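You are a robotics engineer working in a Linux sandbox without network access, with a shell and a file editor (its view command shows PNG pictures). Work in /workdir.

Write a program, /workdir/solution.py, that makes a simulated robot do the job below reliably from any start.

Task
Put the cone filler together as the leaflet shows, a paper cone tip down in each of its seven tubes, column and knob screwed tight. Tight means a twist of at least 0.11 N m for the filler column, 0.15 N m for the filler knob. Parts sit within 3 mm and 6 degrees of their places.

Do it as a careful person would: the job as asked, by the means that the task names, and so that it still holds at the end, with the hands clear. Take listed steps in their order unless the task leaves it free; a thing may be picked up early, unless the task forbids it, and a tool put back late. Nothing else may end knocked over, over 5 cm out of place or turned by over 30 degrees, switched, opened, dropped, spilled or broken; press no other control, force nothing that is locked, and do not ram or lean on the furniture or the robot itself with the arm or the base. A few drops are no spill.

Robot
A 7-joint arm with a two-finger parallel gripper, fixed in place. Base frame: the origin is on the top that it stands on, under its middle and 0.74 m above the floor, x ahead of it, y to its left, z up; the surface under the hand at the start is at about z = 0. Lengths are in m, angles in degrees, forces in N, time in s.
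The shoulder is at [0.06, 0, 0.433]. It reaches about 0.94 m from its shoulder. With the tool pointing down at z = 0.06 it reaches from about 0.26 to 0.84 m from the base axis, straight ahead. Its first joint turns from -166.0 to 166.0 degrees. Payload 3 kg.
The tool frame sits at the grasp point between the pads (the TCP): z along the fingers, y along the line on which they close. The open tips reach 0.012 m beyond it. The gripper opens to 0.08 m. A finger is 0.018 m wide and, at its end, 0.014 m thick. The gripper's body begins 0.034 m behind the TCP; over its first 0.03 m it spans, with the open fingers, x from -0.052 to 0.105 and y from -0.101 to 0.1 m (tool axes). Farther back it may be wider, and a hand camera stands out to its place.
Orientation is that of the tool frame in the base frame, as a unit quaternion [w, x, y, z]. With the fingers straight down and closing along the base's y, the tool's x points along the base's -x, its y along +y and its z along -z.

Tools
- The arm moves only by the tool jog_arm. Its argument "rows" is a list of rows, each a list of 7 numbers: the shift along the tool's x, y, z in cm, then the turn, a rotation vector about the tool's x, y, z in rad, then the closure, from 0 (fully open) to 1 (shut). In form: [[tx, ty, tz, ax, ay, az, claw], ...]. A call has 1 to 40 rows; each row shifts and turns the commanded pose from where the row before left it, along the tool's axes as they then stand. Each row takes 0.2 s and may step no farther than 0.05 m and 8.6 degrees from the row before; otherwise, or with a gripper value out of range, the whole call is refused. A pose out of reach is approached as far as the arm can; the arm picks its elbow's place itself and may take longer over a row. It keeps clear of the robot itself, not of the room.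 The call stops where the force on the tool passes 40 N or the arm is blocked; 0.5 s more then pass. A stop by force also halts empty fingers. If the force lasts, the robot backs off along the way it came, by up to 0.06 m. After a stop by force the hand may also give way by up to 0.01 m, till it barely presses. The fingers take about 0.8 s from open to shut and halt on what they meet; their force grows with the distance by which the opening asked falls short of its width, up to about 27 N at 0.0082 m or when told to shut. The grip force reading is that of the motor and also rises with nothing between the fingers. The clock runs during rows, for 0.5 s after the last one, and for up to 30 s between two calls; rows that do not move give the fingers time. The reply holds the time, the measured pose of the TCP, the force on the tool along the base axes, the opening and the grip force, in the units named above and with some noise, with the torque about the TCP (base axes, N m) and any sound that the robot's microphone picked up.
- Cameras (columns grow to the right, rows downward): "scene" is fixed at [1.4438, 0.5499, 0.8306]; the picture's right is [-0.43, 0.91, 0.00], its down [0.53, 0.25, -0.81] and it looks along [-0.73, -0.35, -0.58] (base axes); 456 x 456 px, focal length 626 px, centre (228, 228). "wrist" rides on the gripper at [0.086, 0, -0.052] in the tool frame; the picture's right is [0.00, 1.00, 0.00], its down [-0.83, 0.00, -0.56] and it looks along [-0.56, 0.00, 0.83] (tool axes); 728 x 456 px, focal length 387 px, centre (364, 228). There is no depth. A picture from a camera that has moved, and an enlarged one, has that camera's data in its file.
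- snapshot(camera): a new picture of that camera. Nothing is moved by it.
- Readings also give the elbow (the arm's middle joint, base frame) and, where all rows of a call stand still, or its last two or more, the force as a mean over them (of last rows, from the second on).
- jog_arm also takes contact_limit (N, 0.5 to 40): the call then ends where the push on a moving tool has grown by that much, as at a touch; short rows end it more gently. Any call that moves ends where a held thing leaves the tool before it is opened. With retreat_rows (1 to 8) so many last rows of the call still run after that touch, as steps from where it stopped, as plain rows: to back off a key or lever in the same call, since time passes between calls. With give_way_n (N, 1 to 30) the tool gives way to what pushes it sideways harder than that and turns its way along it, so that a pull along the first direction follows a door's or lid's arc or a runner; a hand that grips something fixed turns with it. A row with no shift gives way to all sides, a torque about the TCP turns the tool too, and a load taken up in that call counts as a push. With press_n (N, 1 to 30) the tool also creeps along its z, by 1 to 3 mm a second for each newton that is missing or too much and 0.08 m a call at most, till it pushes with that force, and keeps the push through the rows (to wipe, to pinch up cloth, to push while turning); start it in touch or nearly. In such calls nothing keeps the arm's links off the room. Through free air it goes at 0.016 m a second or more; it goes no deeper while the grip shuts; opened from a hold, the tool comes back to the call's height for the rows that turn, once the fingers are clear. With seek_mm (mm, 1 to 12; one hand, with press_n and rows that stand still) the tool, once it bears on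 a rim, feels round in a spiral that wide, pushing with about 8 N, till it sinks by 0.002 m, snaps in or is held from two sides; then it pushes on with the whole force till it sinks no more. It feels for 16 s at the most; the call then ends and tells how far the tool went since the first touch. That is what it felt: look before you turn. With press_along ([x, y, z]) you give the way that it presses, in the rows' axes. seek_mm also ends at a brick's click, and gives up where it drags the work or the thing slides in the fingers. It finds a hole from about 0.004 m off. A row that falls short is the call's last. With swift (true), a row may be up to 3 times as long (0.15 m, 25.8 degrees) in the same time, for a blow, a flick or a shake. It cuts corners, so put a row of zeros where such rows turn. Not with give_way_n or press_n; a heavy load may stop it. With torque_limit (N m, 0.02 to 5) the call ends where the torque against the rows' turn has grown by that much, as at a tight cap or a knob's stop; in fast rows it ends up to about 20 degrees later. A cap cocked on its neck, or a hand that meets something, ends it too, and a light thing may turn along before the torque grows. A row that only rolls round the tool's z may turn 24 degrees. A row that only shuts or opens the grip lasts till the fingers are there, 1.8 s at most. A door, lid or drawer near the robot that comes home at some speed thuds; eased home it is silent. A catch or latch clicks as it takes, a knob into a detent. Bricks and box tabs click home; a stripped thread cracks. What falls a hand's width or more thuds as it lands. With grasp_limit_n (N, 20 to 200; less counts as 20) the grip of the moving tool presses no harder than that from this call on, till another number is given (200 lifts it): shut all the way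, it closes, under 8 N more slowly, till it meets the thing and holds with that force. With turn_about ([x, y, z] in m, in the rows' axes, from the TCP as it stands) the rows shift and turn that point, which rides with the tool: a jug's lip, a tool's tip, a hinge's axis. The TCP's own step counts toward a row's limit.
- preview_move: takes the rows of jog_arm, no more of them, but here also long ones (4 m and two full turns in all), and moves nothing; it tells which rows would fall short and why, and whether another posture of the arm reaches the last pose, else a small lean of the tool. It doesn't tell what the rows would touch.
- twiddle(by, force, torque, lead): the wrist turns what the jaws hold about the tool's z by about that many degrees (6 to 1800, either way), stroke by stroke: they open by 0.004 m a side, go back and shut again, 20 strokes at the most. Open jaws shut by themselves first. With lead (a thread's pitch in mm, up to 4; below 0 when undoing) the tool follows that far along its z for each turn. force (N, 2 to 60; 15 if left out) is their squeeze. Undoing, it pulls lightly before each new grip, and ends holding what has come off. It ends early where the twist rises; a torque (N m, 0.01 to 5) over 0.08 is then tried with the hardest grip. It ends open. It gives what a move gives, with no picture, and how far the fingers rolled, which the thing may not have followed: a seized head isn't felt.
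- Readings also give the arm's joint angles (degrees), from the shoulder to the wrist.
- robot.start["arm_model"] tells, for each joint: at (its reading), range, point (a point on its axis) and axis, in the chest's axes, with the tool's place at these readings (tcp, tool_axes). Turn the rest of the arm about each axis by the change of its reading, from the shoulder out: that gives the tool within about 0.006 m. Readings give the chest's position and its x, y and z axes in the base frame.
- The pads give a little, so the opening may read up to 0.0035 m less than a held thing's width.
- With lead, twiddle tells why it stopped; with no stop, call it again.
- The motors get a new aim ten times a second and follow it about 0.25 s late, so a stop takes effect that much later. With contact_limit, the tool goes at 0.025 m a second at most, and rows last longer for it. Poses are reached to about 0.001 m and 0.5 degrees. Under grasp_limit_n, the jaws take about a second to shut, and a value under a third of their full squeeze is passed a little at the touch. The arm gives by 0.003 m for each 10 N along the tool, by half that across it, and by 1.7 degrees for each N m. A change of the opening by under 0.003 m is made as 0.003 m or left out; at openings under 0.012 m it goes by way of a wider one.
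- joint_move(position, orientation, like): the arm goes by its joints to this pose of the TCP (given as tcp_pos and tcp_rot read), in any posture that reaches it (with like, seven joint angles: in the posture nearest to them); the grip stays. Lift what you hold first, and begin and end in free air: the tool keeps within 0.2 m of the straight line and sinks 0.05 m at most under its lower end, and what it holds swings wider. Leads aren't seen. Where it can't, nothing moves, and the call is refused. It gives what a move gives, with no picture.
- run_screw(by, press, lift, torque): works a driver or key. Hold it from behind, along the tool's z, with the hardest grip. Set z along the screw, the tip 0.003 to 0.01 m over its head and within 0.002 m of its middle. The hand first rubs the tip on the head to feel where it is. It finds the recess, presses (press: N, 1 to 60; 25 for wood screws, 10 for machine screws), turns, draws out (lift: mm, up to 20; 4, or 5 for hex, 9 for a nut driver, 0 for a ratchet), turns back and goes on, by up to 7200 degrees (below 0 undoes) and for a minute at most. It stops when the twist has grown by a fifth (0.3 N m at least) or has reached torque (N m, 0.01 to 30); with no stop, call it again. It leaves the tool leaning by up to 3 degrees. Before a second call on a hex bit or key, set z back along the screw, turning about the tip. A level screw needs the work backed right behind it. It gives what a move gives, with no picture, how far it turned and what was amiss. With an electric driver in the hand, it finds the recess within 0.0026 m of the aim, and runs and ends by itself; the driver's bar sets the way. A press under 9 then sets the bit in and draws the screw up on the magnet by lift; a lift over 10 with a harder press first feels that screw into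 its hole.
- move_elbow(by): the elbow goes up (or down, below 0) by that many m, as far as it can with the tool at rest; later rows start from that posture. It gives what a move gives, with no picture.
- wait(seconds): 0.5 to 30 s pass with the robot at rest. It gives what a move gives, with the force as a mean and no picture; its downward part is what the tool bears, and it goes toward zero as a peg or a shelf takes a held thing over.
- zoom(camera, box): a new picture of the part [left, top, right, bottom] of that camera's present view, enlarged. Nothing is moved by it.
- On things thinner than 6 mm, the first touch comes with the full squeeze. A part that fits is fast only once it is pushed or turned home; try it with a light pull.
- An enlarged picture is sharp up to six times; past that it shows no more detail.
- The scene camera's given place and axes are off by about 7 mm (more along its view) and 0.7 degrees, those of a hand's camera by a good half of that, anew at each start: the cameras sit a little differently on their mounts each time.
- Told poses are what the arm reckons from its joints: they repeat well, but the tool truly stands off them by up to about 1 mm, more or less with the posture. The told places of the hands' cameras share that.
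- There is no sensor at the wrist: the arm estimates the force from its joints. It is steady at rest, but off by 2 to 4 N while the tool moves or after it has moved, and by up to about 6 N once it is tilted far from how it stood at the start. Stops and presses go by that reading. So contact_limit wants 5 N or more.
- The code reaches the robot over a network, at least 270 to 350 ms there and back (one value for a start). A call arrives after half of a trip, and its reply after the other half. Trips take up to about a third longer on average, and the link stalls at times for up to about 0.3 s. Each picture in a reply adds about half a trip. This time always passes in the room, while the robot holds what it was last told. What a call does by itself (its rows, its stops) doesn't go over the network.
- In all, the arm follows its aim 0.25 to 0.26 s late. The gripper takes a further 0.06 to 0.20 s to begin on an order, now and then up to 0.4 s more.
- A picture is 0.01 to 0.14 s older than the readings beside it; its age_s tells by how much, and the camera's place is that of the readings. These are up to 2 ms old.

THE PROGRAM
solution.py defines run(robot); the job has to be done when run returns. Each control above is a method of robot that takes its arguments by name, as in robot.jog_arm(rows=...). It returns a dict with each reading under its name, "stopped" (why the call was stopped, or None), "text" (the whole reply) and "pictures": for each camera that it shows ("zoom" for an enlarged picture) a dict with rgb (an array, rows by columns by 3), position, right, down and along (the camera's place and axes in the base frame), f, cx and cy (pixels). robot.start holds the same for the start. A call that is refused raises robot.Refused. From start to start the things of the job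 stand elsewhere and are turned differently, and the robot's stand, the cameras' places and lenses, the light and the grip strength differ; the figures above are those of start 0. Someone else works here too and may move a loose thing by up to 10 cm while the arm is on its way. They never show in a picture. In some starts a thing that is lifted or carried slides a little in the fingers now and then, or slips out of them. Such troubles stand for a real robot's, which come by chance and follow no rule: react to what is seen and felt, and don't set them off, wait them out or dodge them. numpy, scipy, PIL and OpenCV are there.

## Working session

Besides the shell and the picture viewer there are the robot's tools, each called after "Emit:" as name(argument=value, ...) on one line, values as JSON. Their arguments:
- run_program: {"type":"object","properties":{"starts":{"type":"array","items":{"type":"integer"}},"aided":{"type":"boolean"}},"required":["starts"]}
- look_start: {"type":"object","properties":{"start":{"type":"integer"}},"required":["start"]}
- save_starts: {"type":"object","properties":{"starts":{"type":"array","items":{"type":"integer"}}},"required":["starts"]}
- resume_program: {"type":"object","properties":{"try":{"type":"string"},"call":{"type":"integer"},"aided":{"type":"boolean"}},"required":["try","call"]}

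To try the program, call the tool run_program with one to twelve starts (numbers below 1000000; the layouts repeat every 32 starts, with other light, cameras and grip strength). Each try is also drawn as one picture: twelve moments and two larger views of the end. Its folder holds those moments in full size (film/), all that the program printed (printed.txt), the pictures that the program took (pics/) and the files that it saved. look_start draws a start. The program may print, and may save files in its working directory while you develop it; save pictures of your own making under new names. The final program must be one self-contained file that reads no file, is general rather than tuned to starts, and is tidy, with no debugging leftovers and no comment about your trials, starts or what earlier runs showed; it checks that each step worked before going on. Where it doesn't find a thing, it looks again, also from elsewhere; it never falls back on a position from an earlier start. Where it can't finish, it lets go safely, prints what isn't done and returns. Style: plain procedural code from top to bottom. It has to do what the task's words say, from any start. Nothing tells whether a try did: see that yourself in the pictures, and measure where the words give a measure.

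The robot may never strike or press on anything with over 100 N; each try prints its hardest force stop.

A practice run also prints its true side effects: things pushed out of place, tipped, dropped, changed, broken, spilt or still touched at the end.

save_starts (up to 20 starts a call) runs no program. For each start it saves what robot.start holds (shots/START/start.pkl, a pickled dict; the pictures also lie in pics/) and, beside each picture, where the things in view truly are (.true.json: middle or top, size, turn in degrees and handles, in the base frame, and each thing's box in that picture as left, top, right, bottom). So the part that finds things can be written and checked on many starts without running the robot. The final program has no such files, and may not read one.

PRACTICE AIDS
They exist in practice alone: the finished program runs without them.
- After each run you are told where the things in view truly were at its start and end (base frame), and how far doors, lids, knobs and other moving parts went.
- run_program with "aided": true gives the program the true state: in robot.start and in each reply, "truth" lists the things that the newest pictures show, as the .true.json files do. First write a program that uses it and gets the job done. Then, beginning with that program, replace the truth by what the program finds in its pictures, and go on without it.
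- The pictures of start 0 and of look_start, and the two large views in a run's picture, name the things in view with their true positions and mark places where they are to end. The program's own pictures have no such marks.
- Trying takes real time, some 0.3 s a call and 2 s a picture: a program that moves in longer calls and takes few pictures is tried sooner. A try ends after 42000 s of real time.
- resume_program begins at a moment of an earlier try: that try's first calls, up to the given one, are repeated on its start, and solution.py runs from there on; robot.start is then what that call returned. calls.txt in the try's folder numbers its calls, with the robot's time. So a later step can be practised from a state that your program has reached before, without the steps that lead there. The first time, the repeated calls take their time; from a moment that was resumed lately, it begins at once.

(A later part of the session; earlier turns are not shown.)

```bash
cd /workdir && cat src/10_head.py && cat src/90_run.py && cat dev/mk.py
```

```text
"""Puts the cone filler together: column, guide disc, tubes, cones, dish, knob."""
import contextlib
import itertools

import cv2
import numpy as np
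from scipy import ndimage
from scipy.optimize import least_squares, minimize
from scipy.spatial.transform import Rotation

UP = np.array([0.0, 0.0, 1.0])
LEVEL = np.eye(3)


class Trouble(Exception):
    """A step did not work out."""


def unit(v):
    return v / np.maximum(np.linalg.norm(v, axis=-1, keepdims=True), 1e-12)


def turn(vector):
    return Rotation.from_rotvec(vector).as_matrix()


def spin(degrees):
    return turn(UP * np.radians(degrees))


def flat(v):
    return np.asarray(v) * [1, 1, 0]


def gap(a, b):
    """Distance as seen from above."""
    return np.linalg.norm(flat(np.asarray(a) - b), axis=-1)


def bearing(v):
    return np.degrees(np.arctan2(v[1], v[0]))


def wrap(degrees, period=360.0):
    return (degrees + period / 2) % period - period / 2



# ---------------------------------------------------------------- the job

# Setbacks in a row, with no step gained, after which the job is given up.
PATIENCE = 6


def fit_part(job, kind, hole):
    seat = seat_of(job, kind, hole)
    if job['held'] and job['held']['kind'] != kind:
        set_down(job)
    if not job['held']:
        fetch(job, kind, seat)
    job['tight'].discard(kind)
    heading = put_in(job, seat)
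    part = let_go(job, 'set', RELEASE[kind][1])
    part['hole'] = hole
    if kind in SCREWED:
        screw_down(job, part, heading)
    check_seat(job, part, seat)


def retighten(job, part):
    """Goes back to a column or knob that is on its thread but not tight."""
    kind, seat = part['kind'], seat_of(job, part['kind'], None)
    set_jaws(job, RELEASE[kind][1])
    for _, stance in seat_stances(job, part, part['place'] + UP * GRIP[kind][0], 0)[:4]:
        if travel(job, raised(stance, 0.06)):
            screw_down(job, part, stance[3])
            check_seat(job, part, seat)
            return
    raise Trouble(f'the {kind} is out of reach')


def assemble(job):
    """Does, in order, those steps that are still open. Tubes and cones are looked over before the dish hides them."""
    if not job['held'] and job['stalled'] < 2:
        make_room(job)
    for k, (kind, hole) in enumerate(STEPS):
        if kind == 'dish' and not job['covered']:
            review_filler(job, job['base']['place'])
            job['covered'] = all(is_set(job, *step) for step in STEPS[:k])
            if not job['covered']:
                raise Trouble('a tube or a cone is missing from the filler')
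        if not is_set(job, kind, hole):
            fit_part(job, kind, hole)
        elif kind in SCREWED and kind not in job['tight']:
            retighten(job, part_in(job, kind))


def recover(job):
    """Readies the hand to look round. A part stays in it, unless it is wide or was in it at the last setback too."""
    held = job['held']
    if not held:
        set_jaws(job, max(0.024, job['reply']['gripper_width']))
    elif held['kind'] in WIDE or held is job['kept']:
        set_down(job)
    job['kept'] = job['held']


def withdraw(job):
    """Lets go of what is still in the hand, as low as it can, and takes the hand clear."""
    if job['held']:
        with contextlib.suppress(Trouble):
            set_down(job)
    if job['held']:
        job['held'] = None
        move(job, flat(job['aim'][0]) + UP * 0.02, step=0.01, contact_limit=6)
    set_jaws(job, max(0.03, job['reply']['gripper_width']))
    for stance in way_up(stance_of(*job['aim']), 0.3)[1:]:
        move(job, stance[:3])


def open_steps(job):
    return [kind if hole is None else f'{kind} {hole + 1}' for kind, hole in STEPS
            if not is_set(job, kind, hole) or (kind in SCREWED and kind not in job['tight'])]


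def run(robot):
    job = {'robot': robot, 'claw': 0.0, 'mount': np.zeros(6), 'fixed': robot_stand(), 'spots': [], 'barred': [],
           'base': None, 'parts': [], 'racks': {'cone': [], 'tube': []}, 'held': None, 'kept': None, 'tight': set(),
           'covered': False, 'setbacks': 0, 'stalled': 0}
    take_readings(job, robot.start)
    fewest = len(STEPS)
    while open_steps(job) and job['stalled'] < PATIENCE:
        try:
            recover(job)
            survey(job)
            assemble(job)
        except (Trouble, robot.Refused, ValueError) as trouble:
            print(f'Setback: {trouble}')
            job['setbacks'] += 1
        job['stalled'] = 1 if len(open_steps(job)) < fewest else job['stalled'] + 1
        fewest = min(fewest, len(open_steps(job)))
    withdraw(job)
    print('Not done: ' + ', '.join(open_steps(job)) if open_steps(job) else 'The cone filler is put together.')
import sys, glob, pickle, zlib, base64
s = ''.join(open(f).read() for f in sorted(glob.glob('/workdir/src/[0-9]*.py'))) + open('/workdir/dev/dbg.py').read() + (open('/workdir/dev/y1.py').read() if sys.argv[1] != 'y1' else '')
if len(sys.argv) > 2:
    f = glob.glob(f'/workdir/runs/{sys.argv[2]}*/mark_{sys.argv[3]}.pkl')[0]; b = open(f, 'rb').read()
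    print(f, 'call', pickle.loads(b)[1]); s += '_STATE = %r\n' % base64.b64encode(zlib.compress(b))
open('/workdir/solution.py', 'w').write(s + open(f'/workdir/dev/{sys.argv[1]}.py').read())
```

```bash
cd /workdir && cat src/40_arm.py src/45_room.py src/50_motion.py
```

```text
# ---------------------------------------------------------------- the arm
# A stance is [x, y, z, heading, lean]: the hand camera faces the heading, and a lean turns the
# hand about the jaws' line so that the camera rises.

SHOULDER = np.array([0.06, 0.0, 0.433])
UPPER_ARM, ELBOW, FOREARM, WRIST, HAND = 0.316, 0.0825, 0.384, 0.088, 0.207
JOINT_RANGE = np.array([[-164, 164], [-99, 99], [-164, 164], [6, 174], [-164, 164], [-33, 179], [-209, 119]])
CAMERA_PLACE = np.array([0.086, 0.0, -0.052])
CAMERA_AXES = turn([0, np.radians(-34.25), 0]) @ spin(90)


def tip(degrees):
    return turn([0, np.radians(degrees), 0])


def tool_axes(stance):
    return spin(stance[3]) @ tip(180 + stance[4])


def stance_of(place, axes):
    return np.array([*place, bearing(axes[:, 1]) - 90, np.degrees(np.arctan2(axes[2, 0], -axes[2, 2]))])


def forward(q):
    """The tool's place and axes at these joint angles."""
    upper = spin(q[0]) @ tip(q[1]) @ spin(q[2])
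    fore = upper @ tip(q[3])
    hand = fore @ spin(q[4]) @ tip(q[5])
    place = SHOULDER + upper @ [ELBOW, 0, UPPER_ARM] + fore @ [-ELBOW, 0, FOREARM] + hand @ [-WRIST, 0, HAND]
    return place, hand @ spin(q[6])


def postures(stance):
    """The joint angles that reach a stance, and how awkward each set of them is."""
    def dot(a, b):
        return (a * b).sum(-1)

    def angle(axis, a, b):
        return np.arctan2(dot(axis, np.cross(a, b)), dot(a, b))

    x, y, z = tool_axes(stance).T
    q7, bend, side = (a.ravel() for a in np.meshgrid(np.radians(np.arange(-204, 115, 3)), [-1, 1], [-1, 1]))
    offset = np.outer(np.sin(q7), y) - np.outer(np.cos(q7), x)
    wrist = stance[:3] - HAND * z - WRIST * offset - SHOULDER
    first, second = np.hypot(UPPER_ARM, ELBOW), np.hypot(FOREARM, ELBOW)
    with np.errstate(invalid='ignore'):
        q4 = np.arccos((dot(wrist, wrist) - first ** 2 - second ** 2) / (2 * first * second))
        q4 += np.arctan2(ELBOW, UPPER_ARM) + np.arctan2(ELBOW, FOREARM)
        along = UPPER_ARM * np.cos(q4) + ELBOW * np.sin(q4) + FOREARM
        q6 = np.arctan2(dot(wrist, offset), wrist @ z) + bend * np.arccos(along / np.hypot(wrist @ z, dot(wrist, offset)))
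        fore = np.outer(np.cos(q6), z) + np.sin(q6)[:, None] * offset
        hinge = unit(np.cross(wrist, fore))
        upper = np.cos(q4)[:, None] * fore - np.sin(q4)[:, None] * np.cross(hinge, fore)
        q1 = np.arctan2(side * upper[:, 1], side * upper[:, 0])
        q3 = angle(upper, np.c_[-np.sin(q1), np.cos(q1), 0 * q1], hinge)
        q5 = angle(fore, hinge, np.cross(offset, z))
        q = np.degrees(np.c_[q1, side * np.arccos(upper[:, 2]), q3, q4, q5, q6, q7])
    room = np.minimum(q - JOINT_RANGE[:, 0], JOINT_RANGE[:, 1] - q)
    fine = (room > 1.5).all(1) & (gap(wrist, 0) > 0.15) & (upper[:, 2] > 0.02)
    strain = ((hinge[:, 2] / 0.5) ** 2 + (q[:, 2] / 90) ** 2 + (q[:, 4] / 55) ** 2 + np.exp(-room / 4).sum(1) * 3
              + np.exp((34 - q[:, 3]) / 6) + np.exp((q[:, 3] - 167) / 2.5) + np.exp((0.17 - gap(wrist, 0)) / 0.015))
    return q[fine], strain[fine]


def least_strain(stance):
    return postures(stance)[1].min(initial=np.inf)


def raised(stance, height):
    return stance + [0, 0, height, 0, 0]


def descents(stance, depth):
    """The postures at a stance, and how awkwardly the arm sinks by a depth from each if it moves its joints least."""
    q, cost = postures(stance)
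    now, count = q, round(depth / 0.02)
    for sunk in np.linspace(0, depth, count + 1)[1:]:
        after, strain = postures(raised(stance, -sunk))
        if len(after):
            jumps = (((after[:, None] - now) / 15) ** 2).sum(2)
            now, cost = after[jumps.argmin(0)], cost + jumps.min(0) + strain[jumps.argmin(0)] / count
    return q, cost


def route(stances, start, depth):
    """The smoothest run of postures through stances, fit to sink on from the last: its cost, and the joint angles."""
    layers = [(np.array([start], float), np.zeros(1)), *map(postures, stances[1:-1]), descents(stances[-1], depth)]
    if not all(len(q) for q, _ in layers):
        return np.inf, None
    cost, links = layers[0][1], []
    for (before, _), (after, strain) in zip(layers, layers[1:]):
        total = cost + (((after[:, None] - before) / 20) ** 2).sum(2)
        links.append(total.argmin(1))
        cost = total.min(1) + (strain + (after[:, 2] / 45) ** 2) * (3 if after is layers[-1][0] else 0.3)
    chosen = [cost.argmin()]
    for link in links[::-1]:
        chosen.append(link[chosen[-1]])
    return cost.min(), np.array([q[k] for (q, _), k in zip(layers, chosen[::-1])])


def between(a, b):
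    count = max(1, int(np.ceil(max(np.linalg.norm((b - a)[:3]) / 0.04, abs(b - a)[3:].max() / 15))))
    return list(np.linspace(a, b, count + 1)[1:])


def way_up(stance, height):
    """Stances that lead straight up, and toward easier reach only where the arm needs it."""
    path = [np.array(stance, float)]
    while path[-1][2] < height - 0.005:
        step = path[-1].copy()
        step[2] = min(height, step[2] + 0.03)
        outward = flat(step[:3] - SHOULDER)
        allowed = max(4, least_strain(path[-1]) - 0.5)
        for _ in range(8):
            if least_strain(step) <= allowed:
                break
            step[:3] += 0.01 * unit(outward) * np.sign(0.5 - np.linalg.norm(outward))
        path.append(step)
    return path


# ---------------------------------------------------------------- room for the hand

# Radius and height of the cylinders that make up each part, and of the holder round a slim one.
BULK = {'base': [(0.075, BASE_TOP), (0.004, 0.034)], 'disc': [(0.062, 0.004), (0.015, 0.022)],
        'dish': [(0.0645, 0.02), (0.015, 0.026)], 'knob': [(0.016, 0.025)],
        'column': [(0.012, 0.04), (0.007, 0.093), (0.004, 0.13)], 'tube': [(0.0095, 0.105)], 'cone': [(0.006, 0.109)]}
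HOLDER = (0.04, 0.028)
# Opposite corners of the plate that the robot stands on, with the gap under it.
STAND = np.array([[-0.2, -0.133, -0.02], [0.149, 0.218, 0.102]])
SLIM, WIDE, SCREWED = ('column', 'tube', 'cone'), ('disc', 'dish'), ('column', 'knob')
# Boxes in the tool's frame, as least and most x, y (mirrored) and z.
HAND_BOXES = np.array([[[-0.024, 0, -0.05], [0.024, 0.102, -0.034]], [[-0.033, 0, -0.11], [0.033, 0.102, -0.045]],
                       [[-0.053, 0, -0.11], [0, 0.024, -0.034]], [[0, 0, -0.11], [0.11, 0.065, -0.036]],
                       [[-0.06, 0, -0.26], [0.06, 0.06, -0.1]]])
FINGER_BOXES = np.array([[[-0.009, 0, -0.004], [0.009, 0.015, 0.012]], [[-0.0105, 0, -0.034], [0.0105, 0.026, -0.004]]])


def pillar(place, radius, top):
    """Points on an upright cylinder that reaches from the table to a height."""
    rings = [(z, radius) for z in np.arange(top, 0, -0.012)] + [(top, r) for r in np.arange(radius - 0.012, 0, -0.012)]
    return np.vstack([circle(z, r, max(8, int(r * 700)))[:, :3] for z, r in rings]) + flat(place)


def plate_points(lowest):
    ticks = (np.linspace(low, high, count) for low, high, count in zip([*STAND[0, :2], lowest], STAND[1], (26, 26, 4)))
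    return np.stack(np.meshgrid(*ticks), -1).reshape(-1, 3)


def robot_stand():
    return np.vstack([plate_points(STAND[0, 2]), pillar(SHOULDER, 0.075, 0.5)])


def slope_of(part):
    return np.degrees(np.arctan2(part['frame'][2, 2], gap(part['frame'][:, 2], 0)))


def is_lying(part):
    return slope_of(part) < 30


def footprint(part):
    """The upright cylinders that take in a part: middle, radius and top of each."""
    bulk = BULK[part['kind']]
    if is_lying(part):
        spine = part['place'] + np.outer(np.arange(0.005, bulk[-1][1], 0.01), part['frame'][:, 2])
        return [(point, bulk[0][0], point[2] + bulk[0][0]) for point in spine]
    return [(part['place'], radius, part['place'][2] + height) for radius, height in bulk]


def holder(part):
    """The cylinder that takes in the rack round a part, if it stands in one."""
    return [(part['place'], *HOLDER)] if part['kind'] in SLIM and part['state'] == 'loose' else []


def obstacles(job, but=()):
    """Points on all that stands about, but for some parts."""
    cylinders = [cylinder for part in job['parts'] for cylinder in holder(part)]
    for part in job['parts']:
        if part['state'] != 'held' and not any(part is other for other in but):
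            cylinders += footprint(part)
    return np.vstack([job['fixed'], *(pillar(*cylinder) for cylinder in cylinders)])


def around(points, place):
    return points[gap(points, place) < 0.3]


def box_gap(points, boxes):
    beyond = np.maximum(boxes[:, None, 0] - points, points - boxes[:, None, 1])
    return (np.linalg.norm(np.maximum(beyond, 0), axis=2) + np.minimum(beyond.max(2), 0)).min(initial=1.0)


def hand_room(place, axes, opening, points):
    """How far the hand's body, and how far the fingers, are from the points and the table."""
    local = (points - place) @ axes
    local[:, 1] = abs(local[:, 1])
    lowest = place[2] + (HAND_BOXES * axes[2]).min(1).sum(1).min()
    return min(box_gap(local, HAND_BOXES), lowest), box_gap(local, FINGER_BOXES + [0, opening / 2, 0])


def crowding(stance, opening, points):
    """A cost that soars as the hand, the fingers or the wrist come near the points or the table."""
    q, strain = postures(stance)
    if not len(q):
        return np.inf
    axes, roll = tool_axes(stance), np.radians(q[strain.argmin(), 6])
    wrist = stance[:3] + axes @ [WRIST * np.cos(roll), -WRIST * np.sin(roll), -HAND]
    hand, fingers = hand_room(stance[:3], axes, opening, points)
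    hand = min(hand, wrist[2] - 0.075, np.linalg.norm(points - wrist, axis=1).min(initial=1.0) - 0.075)
    return strain.min() + sum(3 * np.exp(-room / 0.012) + 30 * np.exp(-room / 0.002) for room in (hand, fingers))


def leeway(job, place, axes, points):
    """How far the hand at a pose, with what it holds, is from the points."""
    points = points[np.linalg.norm(points - place, axis=1) < 0.25]
    room = min(hand_room(place, axes, job['reply']['gripper_width'], points))
    if job['held']:
        foot, frame = held_pose(job, (place, axes))
        local, bulk = (points - foot) @ frame, BULK[job['held']['kind']]
        beyond = np.maximum([gap(local, 0) - bulk[0][0], np.maximum(-local[:, 2], local[:, 2] - bulk[-1][1])], 0)
        room = min(room, np.hypot(*beyond).min(initial=1.0))
    return room


def held_pose(job, tool=None):
    """Place and frame of the part in the hand."""
    place, axes = tool or (job['place'], job['axes'])
    return place + axes @ job['held']['offset'], axes @ job['held']['turn']


# ---------------------------------------------------------------- moving
# The job's state is one dict: the robot, its last readings, its aim, and all that was found.

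CRUISE_HEIGHT = 0.185


def take_readings(job, reply, aim=None):
    """Notes a reply. The aim is kept where the arm got there, else it is where the arm is."""
    w, x, y, z = reply['tcp_rot']
    job['reply'] = reply
    job['place'], job['axes'] = np.array(reply['tcp_pos'], float), Rotation.from_quat([x, y, z, w]).as_matrix()
    arrived = (aim is not None and not reply['stopped'] and np.linalg.norm(aim[0] - job['place']) < 0.003
               and Rotation.from_matrix(aim[1].T @ job['axes']).magnitude() < 0.03)
    job['aim'] = aim if arrived else (job['place'], job['axes'])
    if job['held'] and ('left the tool' in str(reply['stopped']) or reply['gripper_width'] < 0.002):
        lose(job, job['held'], 'slipped out of the fingers')
    return arrived


def forget(job, part):
    job['parts'] = [other for other in job['parts'] if other is not part]


def lose(job, part, how):
    """Strikes a part off the list and reports what became of it."""
    job['held'] = None
    forget(job, part)
    raise Trouble(f"the {part['kind']} {how}")


def move(job, place, axes=None, step=0.03, **options):
    """Goes straight to a pose; tells whether it got there."""
    start, start_axes = job['aim']
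    axes = start_axes if axes is None else axes
    twist = Rotation.from_matrix(start_axes.T @ axes).as_rotvec()
    count = int(np.clip(np.ceil(max(np.linalg.norm(place - start) / step, np.linalg.norm(twist) / 0.13)), 1, 40))
    rows = [[*((start_axes @ turn(twist * k / count)).T @ (place - start) * 100 / count), *(twist / count), job['claw']]
            for k in range(count)]
    return take_readings(job, job['robot'].jog_arm(rows=np.array(rows).tolist(), **options), (np.array(place), axes))


def rise(job, height):
    return move(job, job['aim'][0] + UP * height, step=0.015)


def set_jaws(job, opening, **options):
    """Drives the jaws to an opening; returns the one that they reached."""
    job['claw'] = float(np.clip(1 - opening / 0.08, 0, 1))
    take_readings(job, job['robot'].jog_arm(rows=[[0] * 6 + [job['claw']]], **options), job['aim'])
    return job['reply']['gripper_width']


def way_to(job, goal, height, depth, points):
    """Stances and joint angles up to a height (or higher, to clear the points), across, and down to the goal."""
    start, best = stance_of(*job['aim']), (np.inf, None, None)
    near = start[3] + wrap(goal[3] - start[3])
    for extra in (0, 0.05, 0.1, 0.16):
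        if best[0] < extra * 200:
            break
        up = way_up(start, height + extra)
        for heading in (near, near - np.copysign(360, near - start[3])):
            down = way_up([*goal[:3], heading, goal[4]], height + extra)[::-1]
            middle = (up[-1] + down[0]) / 2
            outward = flat(middle[:3] - SHOULDER)
            middle[:3] += unit(outward) * max(0, 0.42 - np.linalg.norm(outward))
            for across in (between(up[-1], down[0]), between(up[-1], middle) + between(middle, down[0])):
                path = up + across + down[1:]
                cost, q = route(path, job['reply']['joint angles'], depth)
                cost += extra * 200
                if cost < best[0]:
                    rooms = np.array([leeway(job, s[:3], tool_axes(s), points) for s in path])
                    cost += (100 * np.exp(-np.maximum(rooms[1:-1], -0.01) / 0.006)).sum()
                if cost < best[0]:
                    best = (cost, path, q)
    log('way', round(best[0], 1), best[1] and round(max(s[2] for s in best[1]), 3), best[1] and mm(min(leeway(job, s[:3], tool_axes(s), points) for s in best[1])))
    return best[1:]


def follow(job, path, joints, points):
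    """Runs along a route by joint moves, each as long as stays close to it or well clear of the points."""
    def is_safe(a, b):
        for k in range(a + 1, b):
            place, axes = forward(joints[a] + (k - a) / (b - a) * (joints[b] - joints[a]))
            end = place + 0.1 * axes[:, 2]
            line = np.array([s[:3] + 0.1 * tool_axes(s)[:, 2] for s in np.linspace(path[k - 1], path[k + 1], 9)])
            astray = np.linalg.norm(line - end, axis=1).min()
            if astray > 0.006 and (astray > 0.08 or end[2] < line[:, 2].min() - 0.015 or place[2] < CRUISE_HEIGHT - 0.02
                                   or leeway(job, place, axes, points) < 0.02):
                return False
        return True

    at, farthest = 0, len(path) - 1
    while at < len(path) - 1:
        to = next(k for k in range(farthest, at, -1) if is_safe(at, k))
        place, axes = path[to][:3], tool_axes(path[to])
        try:
            reply = job['robot'].joint_move(position=place.tolist(), like=joints[to].tolist(),
                                            orientation=np.roll(Rotation.from_matrix(axes).as_quat(), 1).tolist())
            arrived = take_readings(job, reply, (place, axes))
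        except job['robot'].Refused:
            if to > at + 1:
                farthest = (at + to) // 2
                continue
            arrived = move(job, place, axes)
        if not arrived or abs(joints[to] - job['reply']['joint angles']).max() > 40:
            return arrived and to == len(path) - 1
        at, farthest = to, len(path) - 1
    return True


def travel(job, goal, height=None, depth=0.0):
    """Goes by way of a height to a stance, ready to sink on by a depth; tells whether it got there.

    If the arm leaves the plan, there is a new one. If it meets something, that stance and those like it are barred.
    """
    if height is None:
        height = CRUISE_HEIGHT + (np.linalg.norm(job['held']['offset']) if job['held'] else 0.015)
    points = obstacles(job)
    for _ in range(2 if least_strain(goal) < np.inf else 0):
        if any(gap(goal[:3], other[:3]) < 0.03 and abs(wrap(goal[3] - other[3])) < 45 for other in job['barred']):
            break
        path, joints = way_to(job, goal, height, depth, points)
        if path is None or follow(job, path, joints, points):
            return path is not None
        if job['reply']['stopped']:
            job['barred'].append(goal)
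    return False


def camera_pose(place, axes, mount):
    """Where the hand camera is; mount is its shift and turn from the told seat."""
    return place + axes @ (CAMERA_PLACE + mount[:3]), axes @ turn(mount[3:]) @ CAMERA_AXES


def facing(target, heading, lean, distance):
    """The stance in which the hand camera has the target in its middle."""
    axes = tool_axes([0, 0, 0, heading, lean])
    return np.array([*(target - axes @ (CAMERA_AXES[:, 2] * distance + CAMERA_PLACE)), heading, lean])


def look(job, at=None, enlarge=1.0):
    """A hand camera view, enlarged about a point if one is given. It is blind behind the fingers."""
    if at is None:
        picture = job['robot'].snapshot(camera='wrist')['pictures']['wrist']
    else:
        lens = job['robot'].start['pictures']['wrist']
        half = np.array([lens['cx'], lens['cy']])
        eye, axes = camera_pose(job['place'], job['axes'], job['mount'])
        middle = project({**lens, 'eye': eye, 'axes': axes}, at)
        middle = np.clip(middle, half / enlarge, 2 * half - half / enlarge)
        box = np.r_[middle - half / enlarge, middle + half / enlarge]
        picture = job['robot'].zoom(camera='wrist', box=box.tolist())['pictures']['zoom']
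    place, axes = job['place'], told_axes(picture) @ CAMERA_AXES.T
    corners = np.array([corner for box in FINGER_BOXES for corner in itertools.product(*box.T)])
    corners[:, 1] += job['reply']['gripper_width'] / 2 + 0.001
    fingers = [place + (corners * [1, side, 1]) @ axes.T for side in (-1, 1)]
    return {**make_view(picture, *camera_pose(place, axes, job['mount']), fingers), 'tool': (place, axes)}


def past(view, cloud):
    """The view, also blind behind a cloud of points."""
    cloud = cloud[(cloud - view['eye']) @ view['axes'][:, 2] > 0.01]
    return {**view, **make_view(view, view['eye'], view['axes'], [*view['blind'], cloud])} if len(cloud) else view


def past_held(job, view):
    """The view, also blind behind the part in the hand."""
    if not job['held']:
        return view
    foot, frame = held_pose(job, view['tool'])
    bulk = BULK[job['held']['kind']]
    hull = np.vstack([circle(z, radius + 0.001, 24)[:, :3] for radius, top in bulk for z in (0, top)])
    return past(view, foot + hull @ frame.T)


def past_plate(views, kind):
    """The views for finding a part. A wide one may lie partly under the robot's plate."""
    return [past(view, plate_points(0.068)) for view in views] if kind in WIDE else views
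```

```bash
cd /workdir && cat src/70_work.py src/75_pick.py; cat dev/x21.py dev/y1.py dev/dbg.py; ls runs/077_start220 | grep -v look; grep -n "Setback\|trouble" runs/077_start215/log.txt runs/077_start220/log.txt | head -30
```

```text
def depth_behind(mask):
    """For each cell of a square grid, over how many cells the mask covers the line to it from the grid's middle."""
    middle = (len(mask) - 1) / 2
    offsets = np.indices(mask.shape) - middle
    hits = [ndimage.map_coordinates(mask, middle + offsets * share, order=0) for share in np.linspace(0, 1, 100)]
    return np.mean(hits, 0) * np.hypot(*offsets)


def map_table(views, middle, parts):
    """Points on whatever else covers the table, and the roomiest bare spots near the filler.

    Wood is as high as the racks. All else is taken to rise like the leaflet, from the edge that faces the filler.
    """
    cells, square = grid(flat(middle), 0.6, 0.01), np.ones((3, 3))
    bare = ndimage.binary_opening(colour_share(views, 'pink', cells) > 0.1, square)
    if not bare.any():
        raise Trouble('the table was not made out')
    corners = cv2.convexHull(np.argwhere(bare)[:, ::-1].astype(np.int32))
    top = cv2.fillConvexPoly(np.zeros(bare.shape, np.uint8), corners, 1) > 0
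    bare |= top & ndimage.binary_opening(colour_share(views, 'table', cells) > 0.7, square)
    covered = top & ~bare & ((cells < STAND[0]) | (cells > STAND[1])).any(2)
    room = ndimage.distance_transform_edt(bare) * 0.01
    known = [cylinder for part in parts if part['state'] != 'held' for cylinder in footprint(part) + holder(part)]
    for place, radius, _ in known:
        covered &= gap(cells, place) > radius + 0.015
        room = np.minimum(room, gap(cells, place) - radius)
    covered, wood = ndimage.binary_opening(covered, square), colour_share(views, 'yellow', cells + UP * HOLDER[1]) > 0.6
    depth = depth_behind(ndimage.binary_opening(covered & ~wood, square)) * 0.01
    heights = covered * np.where(wood, HOLDER[1], np.clip(2 * depth, HOLDER[1], 0.28))
    merit = np.minimum(room, 0.09) - np.maximum(abs(gap(cells, SHOULDER) - 0.5) - 0.14, 0) - gap(cells, middle) / 20
    merit[(gap(cells, middle) > 0.22) | (depth > 0.03)], spots = -1, []
    for _ in range(6):
        spots.append(cells[np.unravel_index(merit.argmax(), merit.shape)])
        merit[gap(cells, spots[-1]) < 0.04] = -1
    return (cells + heights[..., None] * UP)[covered], spots


# ---------------------------------------------------------------- looking the table over
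# A part is 'loose' where it was laid out, a 'stray' anywhere else, 'held', or 'set' in the filler.

STEPS = [('column', None), ('disc', None), *(('tube', k) for k in range(7)), *(('cone', k) for k in range(7)),
         ('dish', None), ('knob', None)]
COUNT = {'disc': 1, 'dish': 1, 'tube': 7, 'cone': 7, 'knob': 1, 'column': 1}
# Height of each part's foot in the finished filler, and of the mouth that it has to find.
SEAT = {'base': 0.0, 'column': BASE_TOP, 'disc': 0.062, 'tube': 0.01, 'cone': 0.0145, 'dish': 0.116, 'knob': 0.142}
MOUTH = {'column': 0.034, 'disc': 0.152, 'tube': 0.066, 'cone': 0.115, 'dish': 0.152, 'knob': 0.152}
# The least score of a part from afar, from close by, on its side, and in the filler.
LIKELY = {'disc': 0.6, 'dish': 0.55, 'tube': 0.42, 'cone': 0.42, 'knob': 0.7, 'column': 0.35}
SURE = {'disc': 0.5, 'dish': 0.5, 'tube': 0.45, 'cone': 0.55, 'knob': 0.7, 'column': 0.45}
LYING = {'tube': 0.38, 'cone': 0.38, 'knob': 0.6, 'column': 0.55}
IN_PLACE = {'disc': 0.6, 'dish': 0.55, 'tube': 0.5, 'cone': 0.77, 'knob': 0.6, 'column': 0.42}


def least_score(part):
    return (LYING if is_lying(part) else SURE)[part['kind']]


def parts_of(job, kind, state):
    return [part for part in job['parts'] if part['kind'] == kind and part['state'] == state]


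def missing(job, kind):
    return COUNT[kind] - sum(part['kind'] == kind for part in job['parts'])


def part_in(job, kind, hole=None):
    return next((part for part in parts_of(job, kind, 'set') if part['hole'] == hole), None)


def is_set(job, kind, hole=None):
    return part_in(job, kind, hole) is not None


def seat_of(job, kind, hole):
    base = job['base']
    return base['place'] + UP * SEAT[kind] + (0 if hole is None else base['frame'] @ HOLES[hole])


def lifted(outline, height):
    return outline + np.r_[0, 0, height, np.zeros(6)]


def overviews(job, middle):
    """Views from high above that cover the table about a middle; other ones after each setback."""
    out, swing, views = unit(flat(middle - SHOULDER)), (0, 25, -25)[job['setbacks'] % 3], []
    for ahead, aside, heading, lean in ((0.2, 0.08, 0, 15), (0.02, -0.08, 0, 28), (0.02, 0.1, 180, 34), (-0.12, -0.05, 180, 18)):
        target = flat(middle) + ahead * out + aside * np.cross(UP, out)
        if any(travel(job, facing(target, bearing(out) + heading + angle, lean, 0.58), 0.33) for angle in (swing, 0)):
            views.append(past_held(job, look(job)))
    if not views:
        raise Trouble('the table could not be looked over')
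    return views


def closer_views(job, target, distance, enlarge=1.0, count=2):
    """Views of a target from well apart, as far as the arm can take them."""
    points, radial, views, taken = obstacles(job), bearing(target - SHOULDER), [], []
    stances = [facing(target, radial + heading, lean, distance) for heading in range(-180, 180, 20) for lean in (10, 20, 35)]
    costs = [crowding(s, 0.08, around(points, s[:3])) + s[4] / 6 for s in stances]
    for stance in (stances[k] for k in np.argsort(costs) if costs[k] < 25):
        if len(views) < count and all(abs(wrap(stance[3] - other)) > 50 for other in taken) and travel(job, stance):
            views.append(past_held(job, look(job, target, enlarge)))
            taken.append(stance[3])
    return views


def calibrate(job, base):
    """Circles over the base to learn how the hand camera sits; returns the views."""
    views, radial = [], bearing(base - SHOULDER)
    for height, enlarge, headings in ((0.125, 1.0, (180, 90, 0, -90)), (0.23, 1.7, (-90, 0, 90, 180))):
        for heading in headings:
            if travel(job, np.array([*base[:2], height, radial + heading, 0]), height if views else 0.28):
                views.append(look(job, base + UP * BASE_TOP, enlarge))
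    solved = solve_mount(views, base)
    if solved is None:
        raise Trouble('the hand camera could not be calibrated')
    job['mount'] = solved[0]
    return [remount(view, job['mount']) for view in views]


def find_base(job, views):
    """Finds the bare base and calibrates the hand camera on it; returns the close views."""
    found = best_first(entry for view in views for entry in spot([view], 'base', SHOULDER, 0.75))
    if not found or found[0][0] < 0.5:
        raise Trouble('the base was not found')
    close = calibrate(job, found[0][1])
    _, place, frame = locate(close, OUTLINE['base'], found[0][1], 0.025)
    job['base'] = {'kind': 'base', 'place': place, 'frame': frame, 'state': 'set', 'hole': None}
    job['parts'] = [job['base']]
    return close


def follow_filler(job, views, guess):
    """Finds the filler near a guess and, if it has moved, moves its parts along."""
    base = job['base']
    outlines = [OUTLINE['base']] + [lifted(OUTLINE['disc'], SEAT['disc'])] * is_set(job, 'disc')
    if is_set(job, 'dish'):
        outlines = [OUTLINE['base'][:40], lifted(OUTLINE['dish'], SEAT['dish'])]
    elif len(parts_of(job, 'tube', 'set')) > 3:
        outlines = [outline[:40] for outline in outlines] + [holes(MOUTH['cone'], 0.0097, 12)]
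    score, place, frame = locate(views, np.vstack(outlines), guess, 0.012)
    angle = wrap(bearing(frame[:, 0]) - bearing(base['frame'][:, 0]), PITCH)
    log('filler', round(score, 2), mm(place - base['place']), round(angle, 1))
    if score < 0.25:
        raise Trouble('the filler was not found')
    if gap(place, base['place']) > 0.0015 or abs(angle) > 1.5:
        base.update(place=flat(place) + UP * base['place'][2], frame=spin(angle) @ base['frame'])
        for part in (part for part in job['parts'] if part['state'] == 'set'):
            part['place'] = seat_of(job, part['kind'], part['hole'])


def review_filler(job, guess):
    """Looks what is in the filler: the tubes and cones until they are covered, and the part that is due.

    A cone's mouth is told from that of an empty tube by its height and by the paper's colour.
    """
    views = closer_views(job, flat(guess) + UP * 0.08, 0.3, 1.5, 3)
    if len(views) < 2:
        raise Trouble('the filler could not be looked at')
    follow_filler(job, views, guess)
    if not job['covered']:
        job['parts'] = [part for part in job['parts'] if part['state'] != 'set' or part['hole'] is None]
    for k, (kind, hole) in enumerate(STEPS):
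        due = (is_set(job, 'tube', hole) if kind == 'cone' else is_set(job, 'disc') if kind == 'tube'
               else all(is_set(job, *step) for step in STEPS[:k]))
        if due and not is_set(job, kind, hole) and missing(job, kind):
            seat, coarse = seat_of(job, kind, hole), [shrink(view, guess + UP * 0.12, 0.0005) for view in views]
            if kind == 'cone':
                seat = flat(part_in(job, 'tube', hole)['place']) + UP * seat[2]
            places = np.array([grid(seat + UP * height, 0.0035, 0.0005) for height in np.arange(-0.012, 0.045, 0.001)])
            score, place, frame = search(coarse, OUTLINE[kind][:28 if kind == 'cone' else None], places)
            if kind == 'cone':
                score += 0.2 * colour_share(views, 'yellow', place + circle(0.109, 0.003, 12)[None, :, :3]).mean()
            log('review', kind, hole, round(score, 2), mm(place - seat))
            if score > IN_PLACE[kind] and place[2] > seat[2] - 0.005:
                seated = place[2] < seat[2] + 0.005 or kind in SCREWED
                job['parts'].append({'kind': kind, 'place': place, 'frame': frame, 'hole': hole,
                                     'state': 'set' if seated else 'stray'})


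def is_apart(job, place, margin):
    return all(gap(place, middle) > radius + margin for part in job['parts'] if part['state'] != 'held'
               for middle, radius, _ in footprint(part))


def is_walled_off(job, part):
    """Whether a part would be at or behind something tall, as seen from the filler. A lying one needs more room."""
    line = np.linspace(job['base']['place'], middle_of(part), 30)
    return gap(line[:, None], job['fixed'][job['fixed'][:, 2] > 0.11]).min() < (0.095 if is_lying(part) else 0.05)


def note_loose(job, views, kind, middle, reach, least):
    """Lists anew those parts of a kind that stand about loose."""
    job['parts'] = [part for part in job['parts'] if part['kind'] != kind or part['state'] != 'loose']
    count = missing(job, kind)
    if count:
        found = spot(views, kind, middle, reach, count + (10 if kind == 'cone' else 3))
        found = [entry for entry in found if is_apart(job, entry[1], 0.02)]
        log(kind, [round(float(e[0]), 2) for e in found], [mm(e[1]) for e in found[:count]])
        job['parts'] += [{'kind': kind, 'place': place, 'frame': frame, 'state': 'loose'}
                         for score, place, frame in found[:count] if score > least]


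def check_stray(job, guess):
    """Lists a part that a closer look finds near a guess. From afar, a knob looks much the same whichever way up it is."""
    close = closer_views(job, middle_of(guess), 0.28, 1.3)
    poses = [(guess['place'], guess['frame'])]
    if guess['kind'] == 'knob':
        poses = [lying_pose('knob', middle_of(guess), 0, slope) for slope in (90, -90, 0)]
    for place, frame in poses if close else []:
        part = {'kind': guess['kind'], 'place': place, 'frame': frame, 'state': 'stray'}
        score, part['place'], part['frame'] = pin_down(close, part, 0.02)
        log('stray', part['kind'], round(float(score), 2), mm(middle_of(part)), is_lying(part) and round(bearing(part['frame'][:, 2])))
        if score > least_score(part) and (part['kind'] == 'column' or is_apart(job, middle_of(part), 0)):
            job['parts'].append(part)
            return


def note_overlooked(job, views, kind):
    """Looks closer at the likeliest free place of a part that was half hidden from afar, or taken for another."""
    found = [entry for entry in spot(views, kind, job['base']['place'], 0.5, 4) if is_apart(job, entry[1], 0.02)]
    log('overlooked', kind, [round(float(e[0]), 2) for e in found])
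    if found and found[0][0] > 0.35:
        check_stray(job, {'kind': kind, 'place': found[0][1], 'frame': found[0][2]})


def note_strays(job, views, kind):
    """Looks for small parts that stand or lie where they fell. Only the column is told apart on top of another part."""
    middle = job['base']['place']
    standing = [entry for looks in LANDINGS for entry in spot(views, kind, middle, 0.5, 10, looks)
                if kind == 'column' or is_apart(job, entry[1], 0.003)]
    lying = spot_lying(views, kind, middle, 0.5, 0.002, np.arange(0, 360, 4 if kind in SLIM else 30), 12)
    likely = []
    for found in (standing, lying):
        guesses = [(score, {'kind': kind, 'place': place, 'frame': frame}) for score, place, frame in best_first(found)]
        likely += [(score, guess) for score, guess in guesses if score > 0.33 and not is_walled_off(job, guess)][:3]
    for _, guess in best_first(likely):
        known = any(gap(middle_of(guess), middle_of(other)) < 0.008 + 0.02 * is_lying(guess)
                    for other in job['parts'] if other['state'] == 'stray')
        if missing(job, kind) and not known:
            check_stray(job, guess)


def rack_of(job, kind):
    """A list with the middle of those parts of a kind that stand together, if any do."""
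    places = np.array([part['place'] for part in parts_of(job, kind, 'loose')])
    return [places[gap(places, places[0]) < 0.14].mean(0)] if len(places) else []


def take_stock(job, views, more):
    """Lists the parts on the table and the clutter, with a closer look at the racks."""
    def chart():
        clutter, job['spots'] = map_table([*views, *more], job['base']['place'], job['parts'])
        job['fixed'] = np.vstack([clutter, robot_stand()])

    for kind in COUNT:
        note_loose(job, views, kind, job['base']['place'], 0.5, LIKELY[kind])
    chart()
    for kind, known in job['racks'].items():
        for rack in known + rack_of(job, kind) if missing(job, kind) or rack_of(job, kind) else []:
            close = closer_views(job, rack + UP * 0.07, 0.33)
            if close:
                note_loose(job, close, kind, rack, 0.2, LIKELY[kind] + 0.1)
            if rack_of(job, kind):
                job['racks'][kind] = rack_of(job, kind)
                break
    for knob in parts_of(job, 'knob', 'loose') if job['setbacks'] else []:
        forget(job, knob)
        check_stray(job, knob)
    for note, kinds in ((note_overlooked, (*WIDE, 'column')), (note_strays, PROFILE)):
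        for kind in kinds:
            if missing(job, kind):
                note(job, views, kind)
    chart()


def survey(job):
    """Finds the filler, what is in it, and all else."""
    picture = job['robot'].snapshot(camera='scene')['pictures']['scene']
    scene = make_view(picture, np.array(picture['position'], float), told_axes(picture))
< truncated lines 283-315 >
...80) for s in stances]
    options = [(costs[k] + descents(raised(stances[k], depth), depth)[1].min(initial=50), stances[k])
               for k in np.argsort(costs)[:8] if costs[k] < np.inf]
    return sorted(options, key=lambda option: option[0])


def cheapest(options, limit=200):
    """The stances of a list of costs and stances, the best first, without those that would hit something."""
    log('cheapest', [(round(float(c), 1), s.round(2).tolist()) for c, s in sorted(options, key=lambda option: option[0])[:2]])
    return [stance for cost, stance in sorted(options, key=lambda option: option[0]) if cost < limit]


def seat_stances(job, part, place, lean, headings=None):
    """Stances in which to let a part go at its seat. The column is in the way of those beside it only."""
    kind = part['kind']
    points = obstacles(job, [part] + ([] if kind in ('tube', 'cone') else parts_of(job, 'column', 'set')))
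    height, opening = RELEASE[kind]
    return ranked_stances(points, place, opening, lean, OVER_FILLER - height, headings, 100 if kind in SCREWED else 0)


def grip_stances(job, part, seat):
    """Costs and stances that take a part, with a lean that also suits its seat on the filler."""
    kind, options = part['kind'], []
    height, _, opening = GRIP[kind]
    points = obstacles(job, [part])
    for lean in range(-14, MOST_LEAN[kind] + 1, 7):
        ends = seat_stances(job, part, flat(seat) + UP * (RELEASE[kind][0] + height), lean)
        lift = 0 if kind in SLIM else 0.007 * np.sin(np.radians(abs(lean)))
        slant = max(lean / 12, -lean / 3) * (1 if kind in ('tube', 'cone') else 3)
        options += [(cost + ends[0][0] + slant, stance)
                    for cost, stance in ranked_stances(points, part['place'] + UP * (height + lift), opening, lean)[:5] if ends]
    log('grips', [(round(float(c), 1), s[3:].round().tolist()) for c, s in sorted(options, key=lambda option: option[0])[:3]])
    return options


def moved_with(stance, before, after):
    """A stance at a part, once that is elsewhere. It turns along with a lying part."""
    angle = wrap(bearing(after['frame'][:, 2]) - bearing(before['frame'][:, 2])) if is_lying(before) else 0
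    return np.array([*(after['place'] + spin(angle) @ (stance[:3] - before['place'])), stance[3] + angle, stance[4]])


def sight(job, part, reach, earlier=()):
    """Looks for a part close to where it was, with the help of earlier views; returns the view.

    A lying knob shows the hand nothing but its round top, which says less than the views that found it.
    """
    kind = part['kind']
    if kind == 'knob' and is_lying(part):
        return None
    view = look(job) if is_lying(part) else look(job, part['place'] + UP * (GRIP[kind][0] * 0.8), ENLARGE[kind])
    score, place, frame = pin_down([view], part, reach)
    if earlier and not is_lying(part) and gap(place, part['place']) < 0.003:
        _, place, frame = refine([view, *earlier], OUTLINE[kind], place, frame, 2e-5)
    log('sight', kind, round(float(score), 2), mm(place - part['place']), mm(place))
    if score < least_score(part) - (0.15 if earlier else 0) or gap(place, part['place']) > 0.04:
        raise Trouble(f'the {kind} is not where it was')
    part['place'], part['frame'] = place, frame
    return view


def shut_on(job, kind):
    """Closes the jaws on a part: on paper as lightly as they can, else with all their force."""
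    width = set_jaws(job, 0, grasp_limit_n=20 if kind == 'cone' else 200)
    if not max(-0.006, -GRIP[kind][1] / 2) < width - GRIP[kind][1] < 0.003:
        set_jaws(job, GRIP[kind][2])
        raise Trouble(f'the jaws missed the {kind}')


def step_clear(job):
    """Takes a wide part sideways as far as it needs to rise freely: its rim may lie under the robot's plate."""
    (place, axes), shifts = job['aim'], grid(0, 0.05, 0.01).reshape(-1, 3)
    points = around(obstacles(job), place)
    rooms = [min(leeway(job, place + shift + UP * height, axes, points) for height in (-0.02, 0.02, 0.06)) for shift in shifts]
    shift = shifts[np.argmax(np.minimum(rooms, 0.006) - gap(shifts, 0) / 10)]
    log('step clear', mm(shift), mm(rooms[60]), mm(max(rooms)))
    if shift.any():
        move(job, place + shift, step=0.01, contact_limit=8)
        job['held']['place'] = flat(held_pose(job)[0])


def pick_up(job, part, stances):
    """Takes a part in the first of these stances that the arm gets to; returns that stance."""
    kind, before = part['kind'], dict(part)
    set_jaws(job, GRIP[kind][2])
    planned = next((stance for stance in stances[:6] if travel(job, raised(stance, HOVER), depth=HOVER)), None)
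    if planned is None:
        raise Trouble(f'the {kind} is out of reach')
    view = sight(job, part, 0.015)
    stance = raised(moved_with(planned, before, part), BULK[kind][-1][1] + 0.024 - GRIP[kind][0])
    move(job, stance[:3], tool_axes(stance))
    sight(job, part, 0.003, [view])
    stance = moved_with(planned, before, part)
    if not any(move(job, stance[:3], tool_axes(stance), step=0.004, contact_limit=8) for _ in range(2)):
        raise Trouble(f'the hand met something on its way down to the {kind}')
    shut_on(job, kind)
    job['fixed'] = np.vstack([job['fixed'], *(pillar(*cylinder) for cylinder in holder(part))])
    part.update(state='held', knocked=is_lying(part), offset=job['axes'].T @ (part['place'] - job['place']) * [1, 0, 1],
                turn=job['axes'].T @ part['frame'])
    job['held'] = part
    move(job, job['aim'][0] + UP * 0.035, step=0.01)
    if kind in WIDE:
        step_clear(job)
    return stance


def hand_view(view, kind):
    """A view given in the tool's frame, where a held part stands still. Slim parts show in front of the fingers."""
    place, axes = view['tool']
    fingers = [] if kind in SLIM else [(cloud - place) @ axes for cloud in view['blind']]
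    return make_view(view, (view['eye'] - place) @ axes, axes.T @ view['axes'], fingers)


def lean_in_hand(frame):
    """The hand's lean at which a part with this frame in the hand is upright."""
    return np.degrees(np.arctan2(frame[0, 2], -frame[2, 2]))


def held_outline(held):
    return KNOB_ASLANT if held['kind'] == 'knob' and lean_in_hand(held['turn']) > 15 else HELD_OUTLINE[held['kind']]


def likeliest_hold(views, held):
    """Tries how the held part may have slid or pivoted; returns the offset and turn that suit the views best.

    A part that slid looks much like one that pivoted, which it seldom does unless it met something.
    """
    coarse, whole = [shrink(view, np.zeros(3), 0.0005) for view in views], held_outline(held)
    outline = whole[~whole[:, 6:].any(1)]
    best = (match(coarse, outline, held['offset'], held['turn'])[0] + 0.1, held['offset'], held['turn'])
    hangs = held['kind'] in ('tube', 'cone') and not held['knocked']
    sideways = [0.0] if hangs else np.arange(-0.008, 0.0081, 0.001)
    aside, along = (a.ravel() for a in np.meshgrid(sideways, np.arange(-0.02, 0.04, 0.0005)))
    for pitch in [0.0] if hangs else np.arange(-24, 24.1, 0.75):
        frame = tip(pitch) @ held['turn']
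        offsets = tip(pitch) @ held['offset'] + np.outer(aside, np.cross([0, 1, 0], frame[:, 2])) - np.outer(along, frame[:, 2])
        doubt = abs(aside) * 10 + abs(pitch) * 0.003
        if not held['knocked']:
            doubt += 0.12 * (abs(pitch) > 1) + 0.06 * (along < -0.002)
        scores = match(coarse, outline, offsets, frame) - doubt
        if scores.max() > best[0] and lean_in_hand(frame) < 52:
            best = (scores.max(), offsets[scores.argmax()], frame)
    return search(coarse, whole, *best[1:])[1:]


def fit_hold(views, held, offset, frame):
    """Fits a near guess of the held part's offset and turn to the views."""
    def pose(v):
        return v[:3] + turn(v[3:6]) @ offset, turn(v[3:6]) @ frame @ spin(v[6])

    spread = [0.0003, 0.0003, 0.0005] + ([0.002] * 3 if held['kind'] == 'knob' else [0.005, 0.008, 0.005]) + [3]
    numbers, _ = fit_edges(lambda v: [(view, held_outline(held), *pose(v)) for view in views], np.zeros(7), spread)
    return pose(numbers)


def check_hold(job):
    """Looks how the part lies in the fingers, twice if it seems to have moved; returns the view past it.

    A wide part that does not look as it should in any likely hold is left marked as knocked.
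    """
    held, view = job['held'], look(job)
    views = [hand_view(view, held['kind'])]
    offset, frame = likeliest_hold(views, held)
    if np.linalg.norm(offset - held['offset']) > 0.0025:
        rise(job, 0.04)
        view = look(job)
        views.append(hand_view(view, held['kind']))
        offset, frame = likeliest_hold(views, held)
    offset, frame = fit_hold(views, held, offset, frame)
    score = match([shrink(each, np.zeros(3), 0.0005) for each in views], held_outline(held), offset, frame)[0]
    log('held', held['kind'], len(views), 'score %.2f' % score, 'moved', mm(offset - held['offset']), 'turned', np.degrees(Rotation.from_matrix(frame @ held['turn'].T).as_rotvec()).round(1), 'offset', mm(offset), 'SLID' * int(np.linalg.norm(offset - held['offset']) > 0.0025))
    held['knocked'] = held['kind'] in WIDE and score < 0.45
    if not held['knocked']:
        held.update(offset=offset, turn=frame)
    return past_held(job, view)
@guarded
def run(robot):
    job = restore(robot)
    take_readings(job, job['robot'].wait(seconds=0.5))
    go_on(job)
_fit, _survey, _recover, _run0 = fit_part, survey, recover, run
def fit_part(job, kind, hole):
    log('STEP', kind, hole)
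    try: _fit(job, kind, hole)
    except Trouble as t:
        log('TROUBLE', t); mark(job, 'trouble%d' % _CALLS[0]); raise
    mark(job, '%s%s' % (kind, '' if hole is None else hole))
def survey(job):
    try: _survey(job)
    except Trouble as t:
        log('TROUBLE', t); raise
    mark(job, 'stock%d' % _CALLS[0] if job['setbacks'] else 'survey')
def go_on(job, first=0):
    for job['setbacks'] in range(first, 8):
        try:
            if job['setbacks']: recover(job); survey(job)
            assemble(job); print('done'); break
        except Trouble as trouble: print('Setback:', trouble)
def guarded(f):
    def g(robot):
        import traceback
        try: f(robot)
        except Exception: log(traceback.format_exc()); print('EXC', traceback.format_exc()[-400:])
    return g
run = guarded(lambda robot: _run0(_Counted(robot)))


import pickle as _pk, time as _time, base64 as _b64, zlib as _zl
_N = [0]; _CALLS = [0]; _T0 = _time.process_time()
np.set_printoptions(precision=4, suppress=True, linewidth=200)
def log(*a):
    with open('log.txt', 'a') as f: print(*a, file=f)
def keep(view, name, **more):
    d = {k: view[k] for k in ('rgb', 'eye', 'axes', 'f', 'cx', 'cy', 'tool', 'blind') if k in view}
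    d.update(more)
    _pk.dump(d, open('%03d_%s.pkl' % (_N[0], name), 'wb')); _N[0] += 1
def mm(v): return np.round(np.asarray(v) * 1000, 1).tolist()
class _Counted:
    def __init__(s, r): s.last = ''; s.truth = None; s._r = r; s.start = r.start; s.Refused = r.Refused
    def __getattr__(s, n):
        f = getattr(s._r, n)
        def g(**k):
            try: r = f(**k)
            except s._r.Refused as e:
                log('  REFUSED', n, str(e)[:150]); raise
            _CALLS[0] += 1; s.last = n
            if r.get('pictures'): s.truth = r.get('truth')
            if n in ('twiddle',) or k.get('seek_mm') or 'ound' in r['text'] or 'heard' in r['text']: log('  TEXT', n, ' | '.join(l for l in r['text'].split('\n') if l.split(':')[0] not in ('clock','tcp_pos','tcp_rot','contact_force','moment','gripper_width','finger_force','joint angles','elbow','chest position','chest axes')))
            return r
        return g
def mark(job, name):
    d = {k: v for k, v in job.items() if k != 'robot'}
    d['reply'] = {k: v for k, v in d['reply'].items() if k != 'pictures'}
    _pk.dump((d, _CALLS[0], {k: job['robot'].start['pictures']['wrist'][k] for k in ('f', 'cx', 'cy')}), open('mark_%s.pkl' % name, 'wb')); log('MARK', name, _CALLS[0], 'cpu %.0f' % (_time.process_time() - _T0))
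def restore(robot):
    job, _CALLS[0], lens = _pk.loads(_zl.decompress(_b64.b64decode(_STATE)))
    job['robot'] = _Counted(robot); job['robot'].start = {'pictures': {'wrist': lens}}
    for k, v in dict(barred=[], stalled=0, spots=[], racks={'tube': [], 'cone': []}, kept=None, covered=False, setbacks=0, tight={p['kind'] for p in job['parts'] if p['state'] == 'set'}).items(): job.setdefault(k, v)
    for p in job['parts']:
        if p['state'] == 'set' and 'hole' not in p:
            p['hole'] = None if p['kind'] not in ('tube', 'cone') else int(np.argmin([gap(p['place'], seat_of(job, 'tube', k)) for k in range(7)]))
    return job
_take = take_readings
def take_readings(job, reply, aim=None):
    r = reply
    try: ok = _take(job, reply, aim)
    except Trouble:
        log('  #%d LOST t%.0f' % (_CALLS[0], r['clock']), mm(job['place']), r['gripper_width'], r['stopped']); raise
    log('  #%d %s t%.0f' % (_CALLS[0], getattr(job['robot'], 'last', '')[:4], r['clock']), np.round(stance_of(job['place'], job['axes']) * [1000, 1000, 1000, 1, 1], 1).tolist(), 'q', np.round(r['joint angles']).astype(int).tolist(), 'F', r['contact_force'], 'M', r['moment'], 'w', r['gripper_width'], r['finger_force'], '' if ok else 'NOT', r['stopped'] or '')
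    return ok
_look = look
def look(job, *a, **k):
    v = _look(job, *a, **k); log('  look', _N[0]); tr = job['robot'].truth; keep(v, 'look', parts=job.get('parts'), mount=job['mount'], truth=tr)
    if tr and job['held']:
        th = tr['things'] if isinstance(tr, dict) else tr
        foot, frame = held_pose(job); mid = foot + frame[:, 2] * BULK[job['held']['kind']][-1][1] / 2
        t = min(th, key=lambda t: np.linalg.norm(np.array(t.get('centre', [9, 9, 9])) - mid))
        d = (np.array(t['centre']) - mid)
        log('  true', t['name'], mm(job['axes'].T @ d), 'tilt', t.get('tilt'), 'OFF' * int(np.linalg.norm(d) > 0.0028))
    return v
calls.txt
film
film.png
log.txt
mark_column.pkl
mark_stock113.pkl
mark_stock151.pkl
mark_stock183.pkl
mark_stock215.pkl
mark_stock253.pkl
mark_survey.pkl
mark_trouble114.pkl
mark_trouble152.pkl
mark_trouble184.pkl
mark_trouble216.pkl
mark_trouble254.pkl
mark_trouble82.pkl
pics
printed.txt
solution.py
runs/077_start215/log.txt:141:MARK trouble85 85 cpu 24
runs/077_start215/log.txt:204:MARK trouble118 118 cpu 35
runs/077_start215/log.txt:270:MARK trouble154 154 cpu 45
runs/077_start215/log.txt:334:MARK trouble188 188 cpu 55
runs/077_start215/log.txt:394:MARK trouble220 220 cpu 65
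runs/077_start215/log.txt:460:MARK trouble256 256 cpu 74
runs/077_start220/log.txt:138:MARK trouble82 82 cpu 22
runs/077_start220/log.txt:200:MARK trouble114 114 cpu 32
runs/077_start220/log.txt:270:MARK trouble152 152 cpu 42
runs/077_start220/log.txt:330:MARK trouble184 184 cpu 51
runs/077_start220/log.txt:390:MARK trouble216 216 cpu 59
runs/077_start220/log.txt:460:MARK trouble254 254 cpu 70
```

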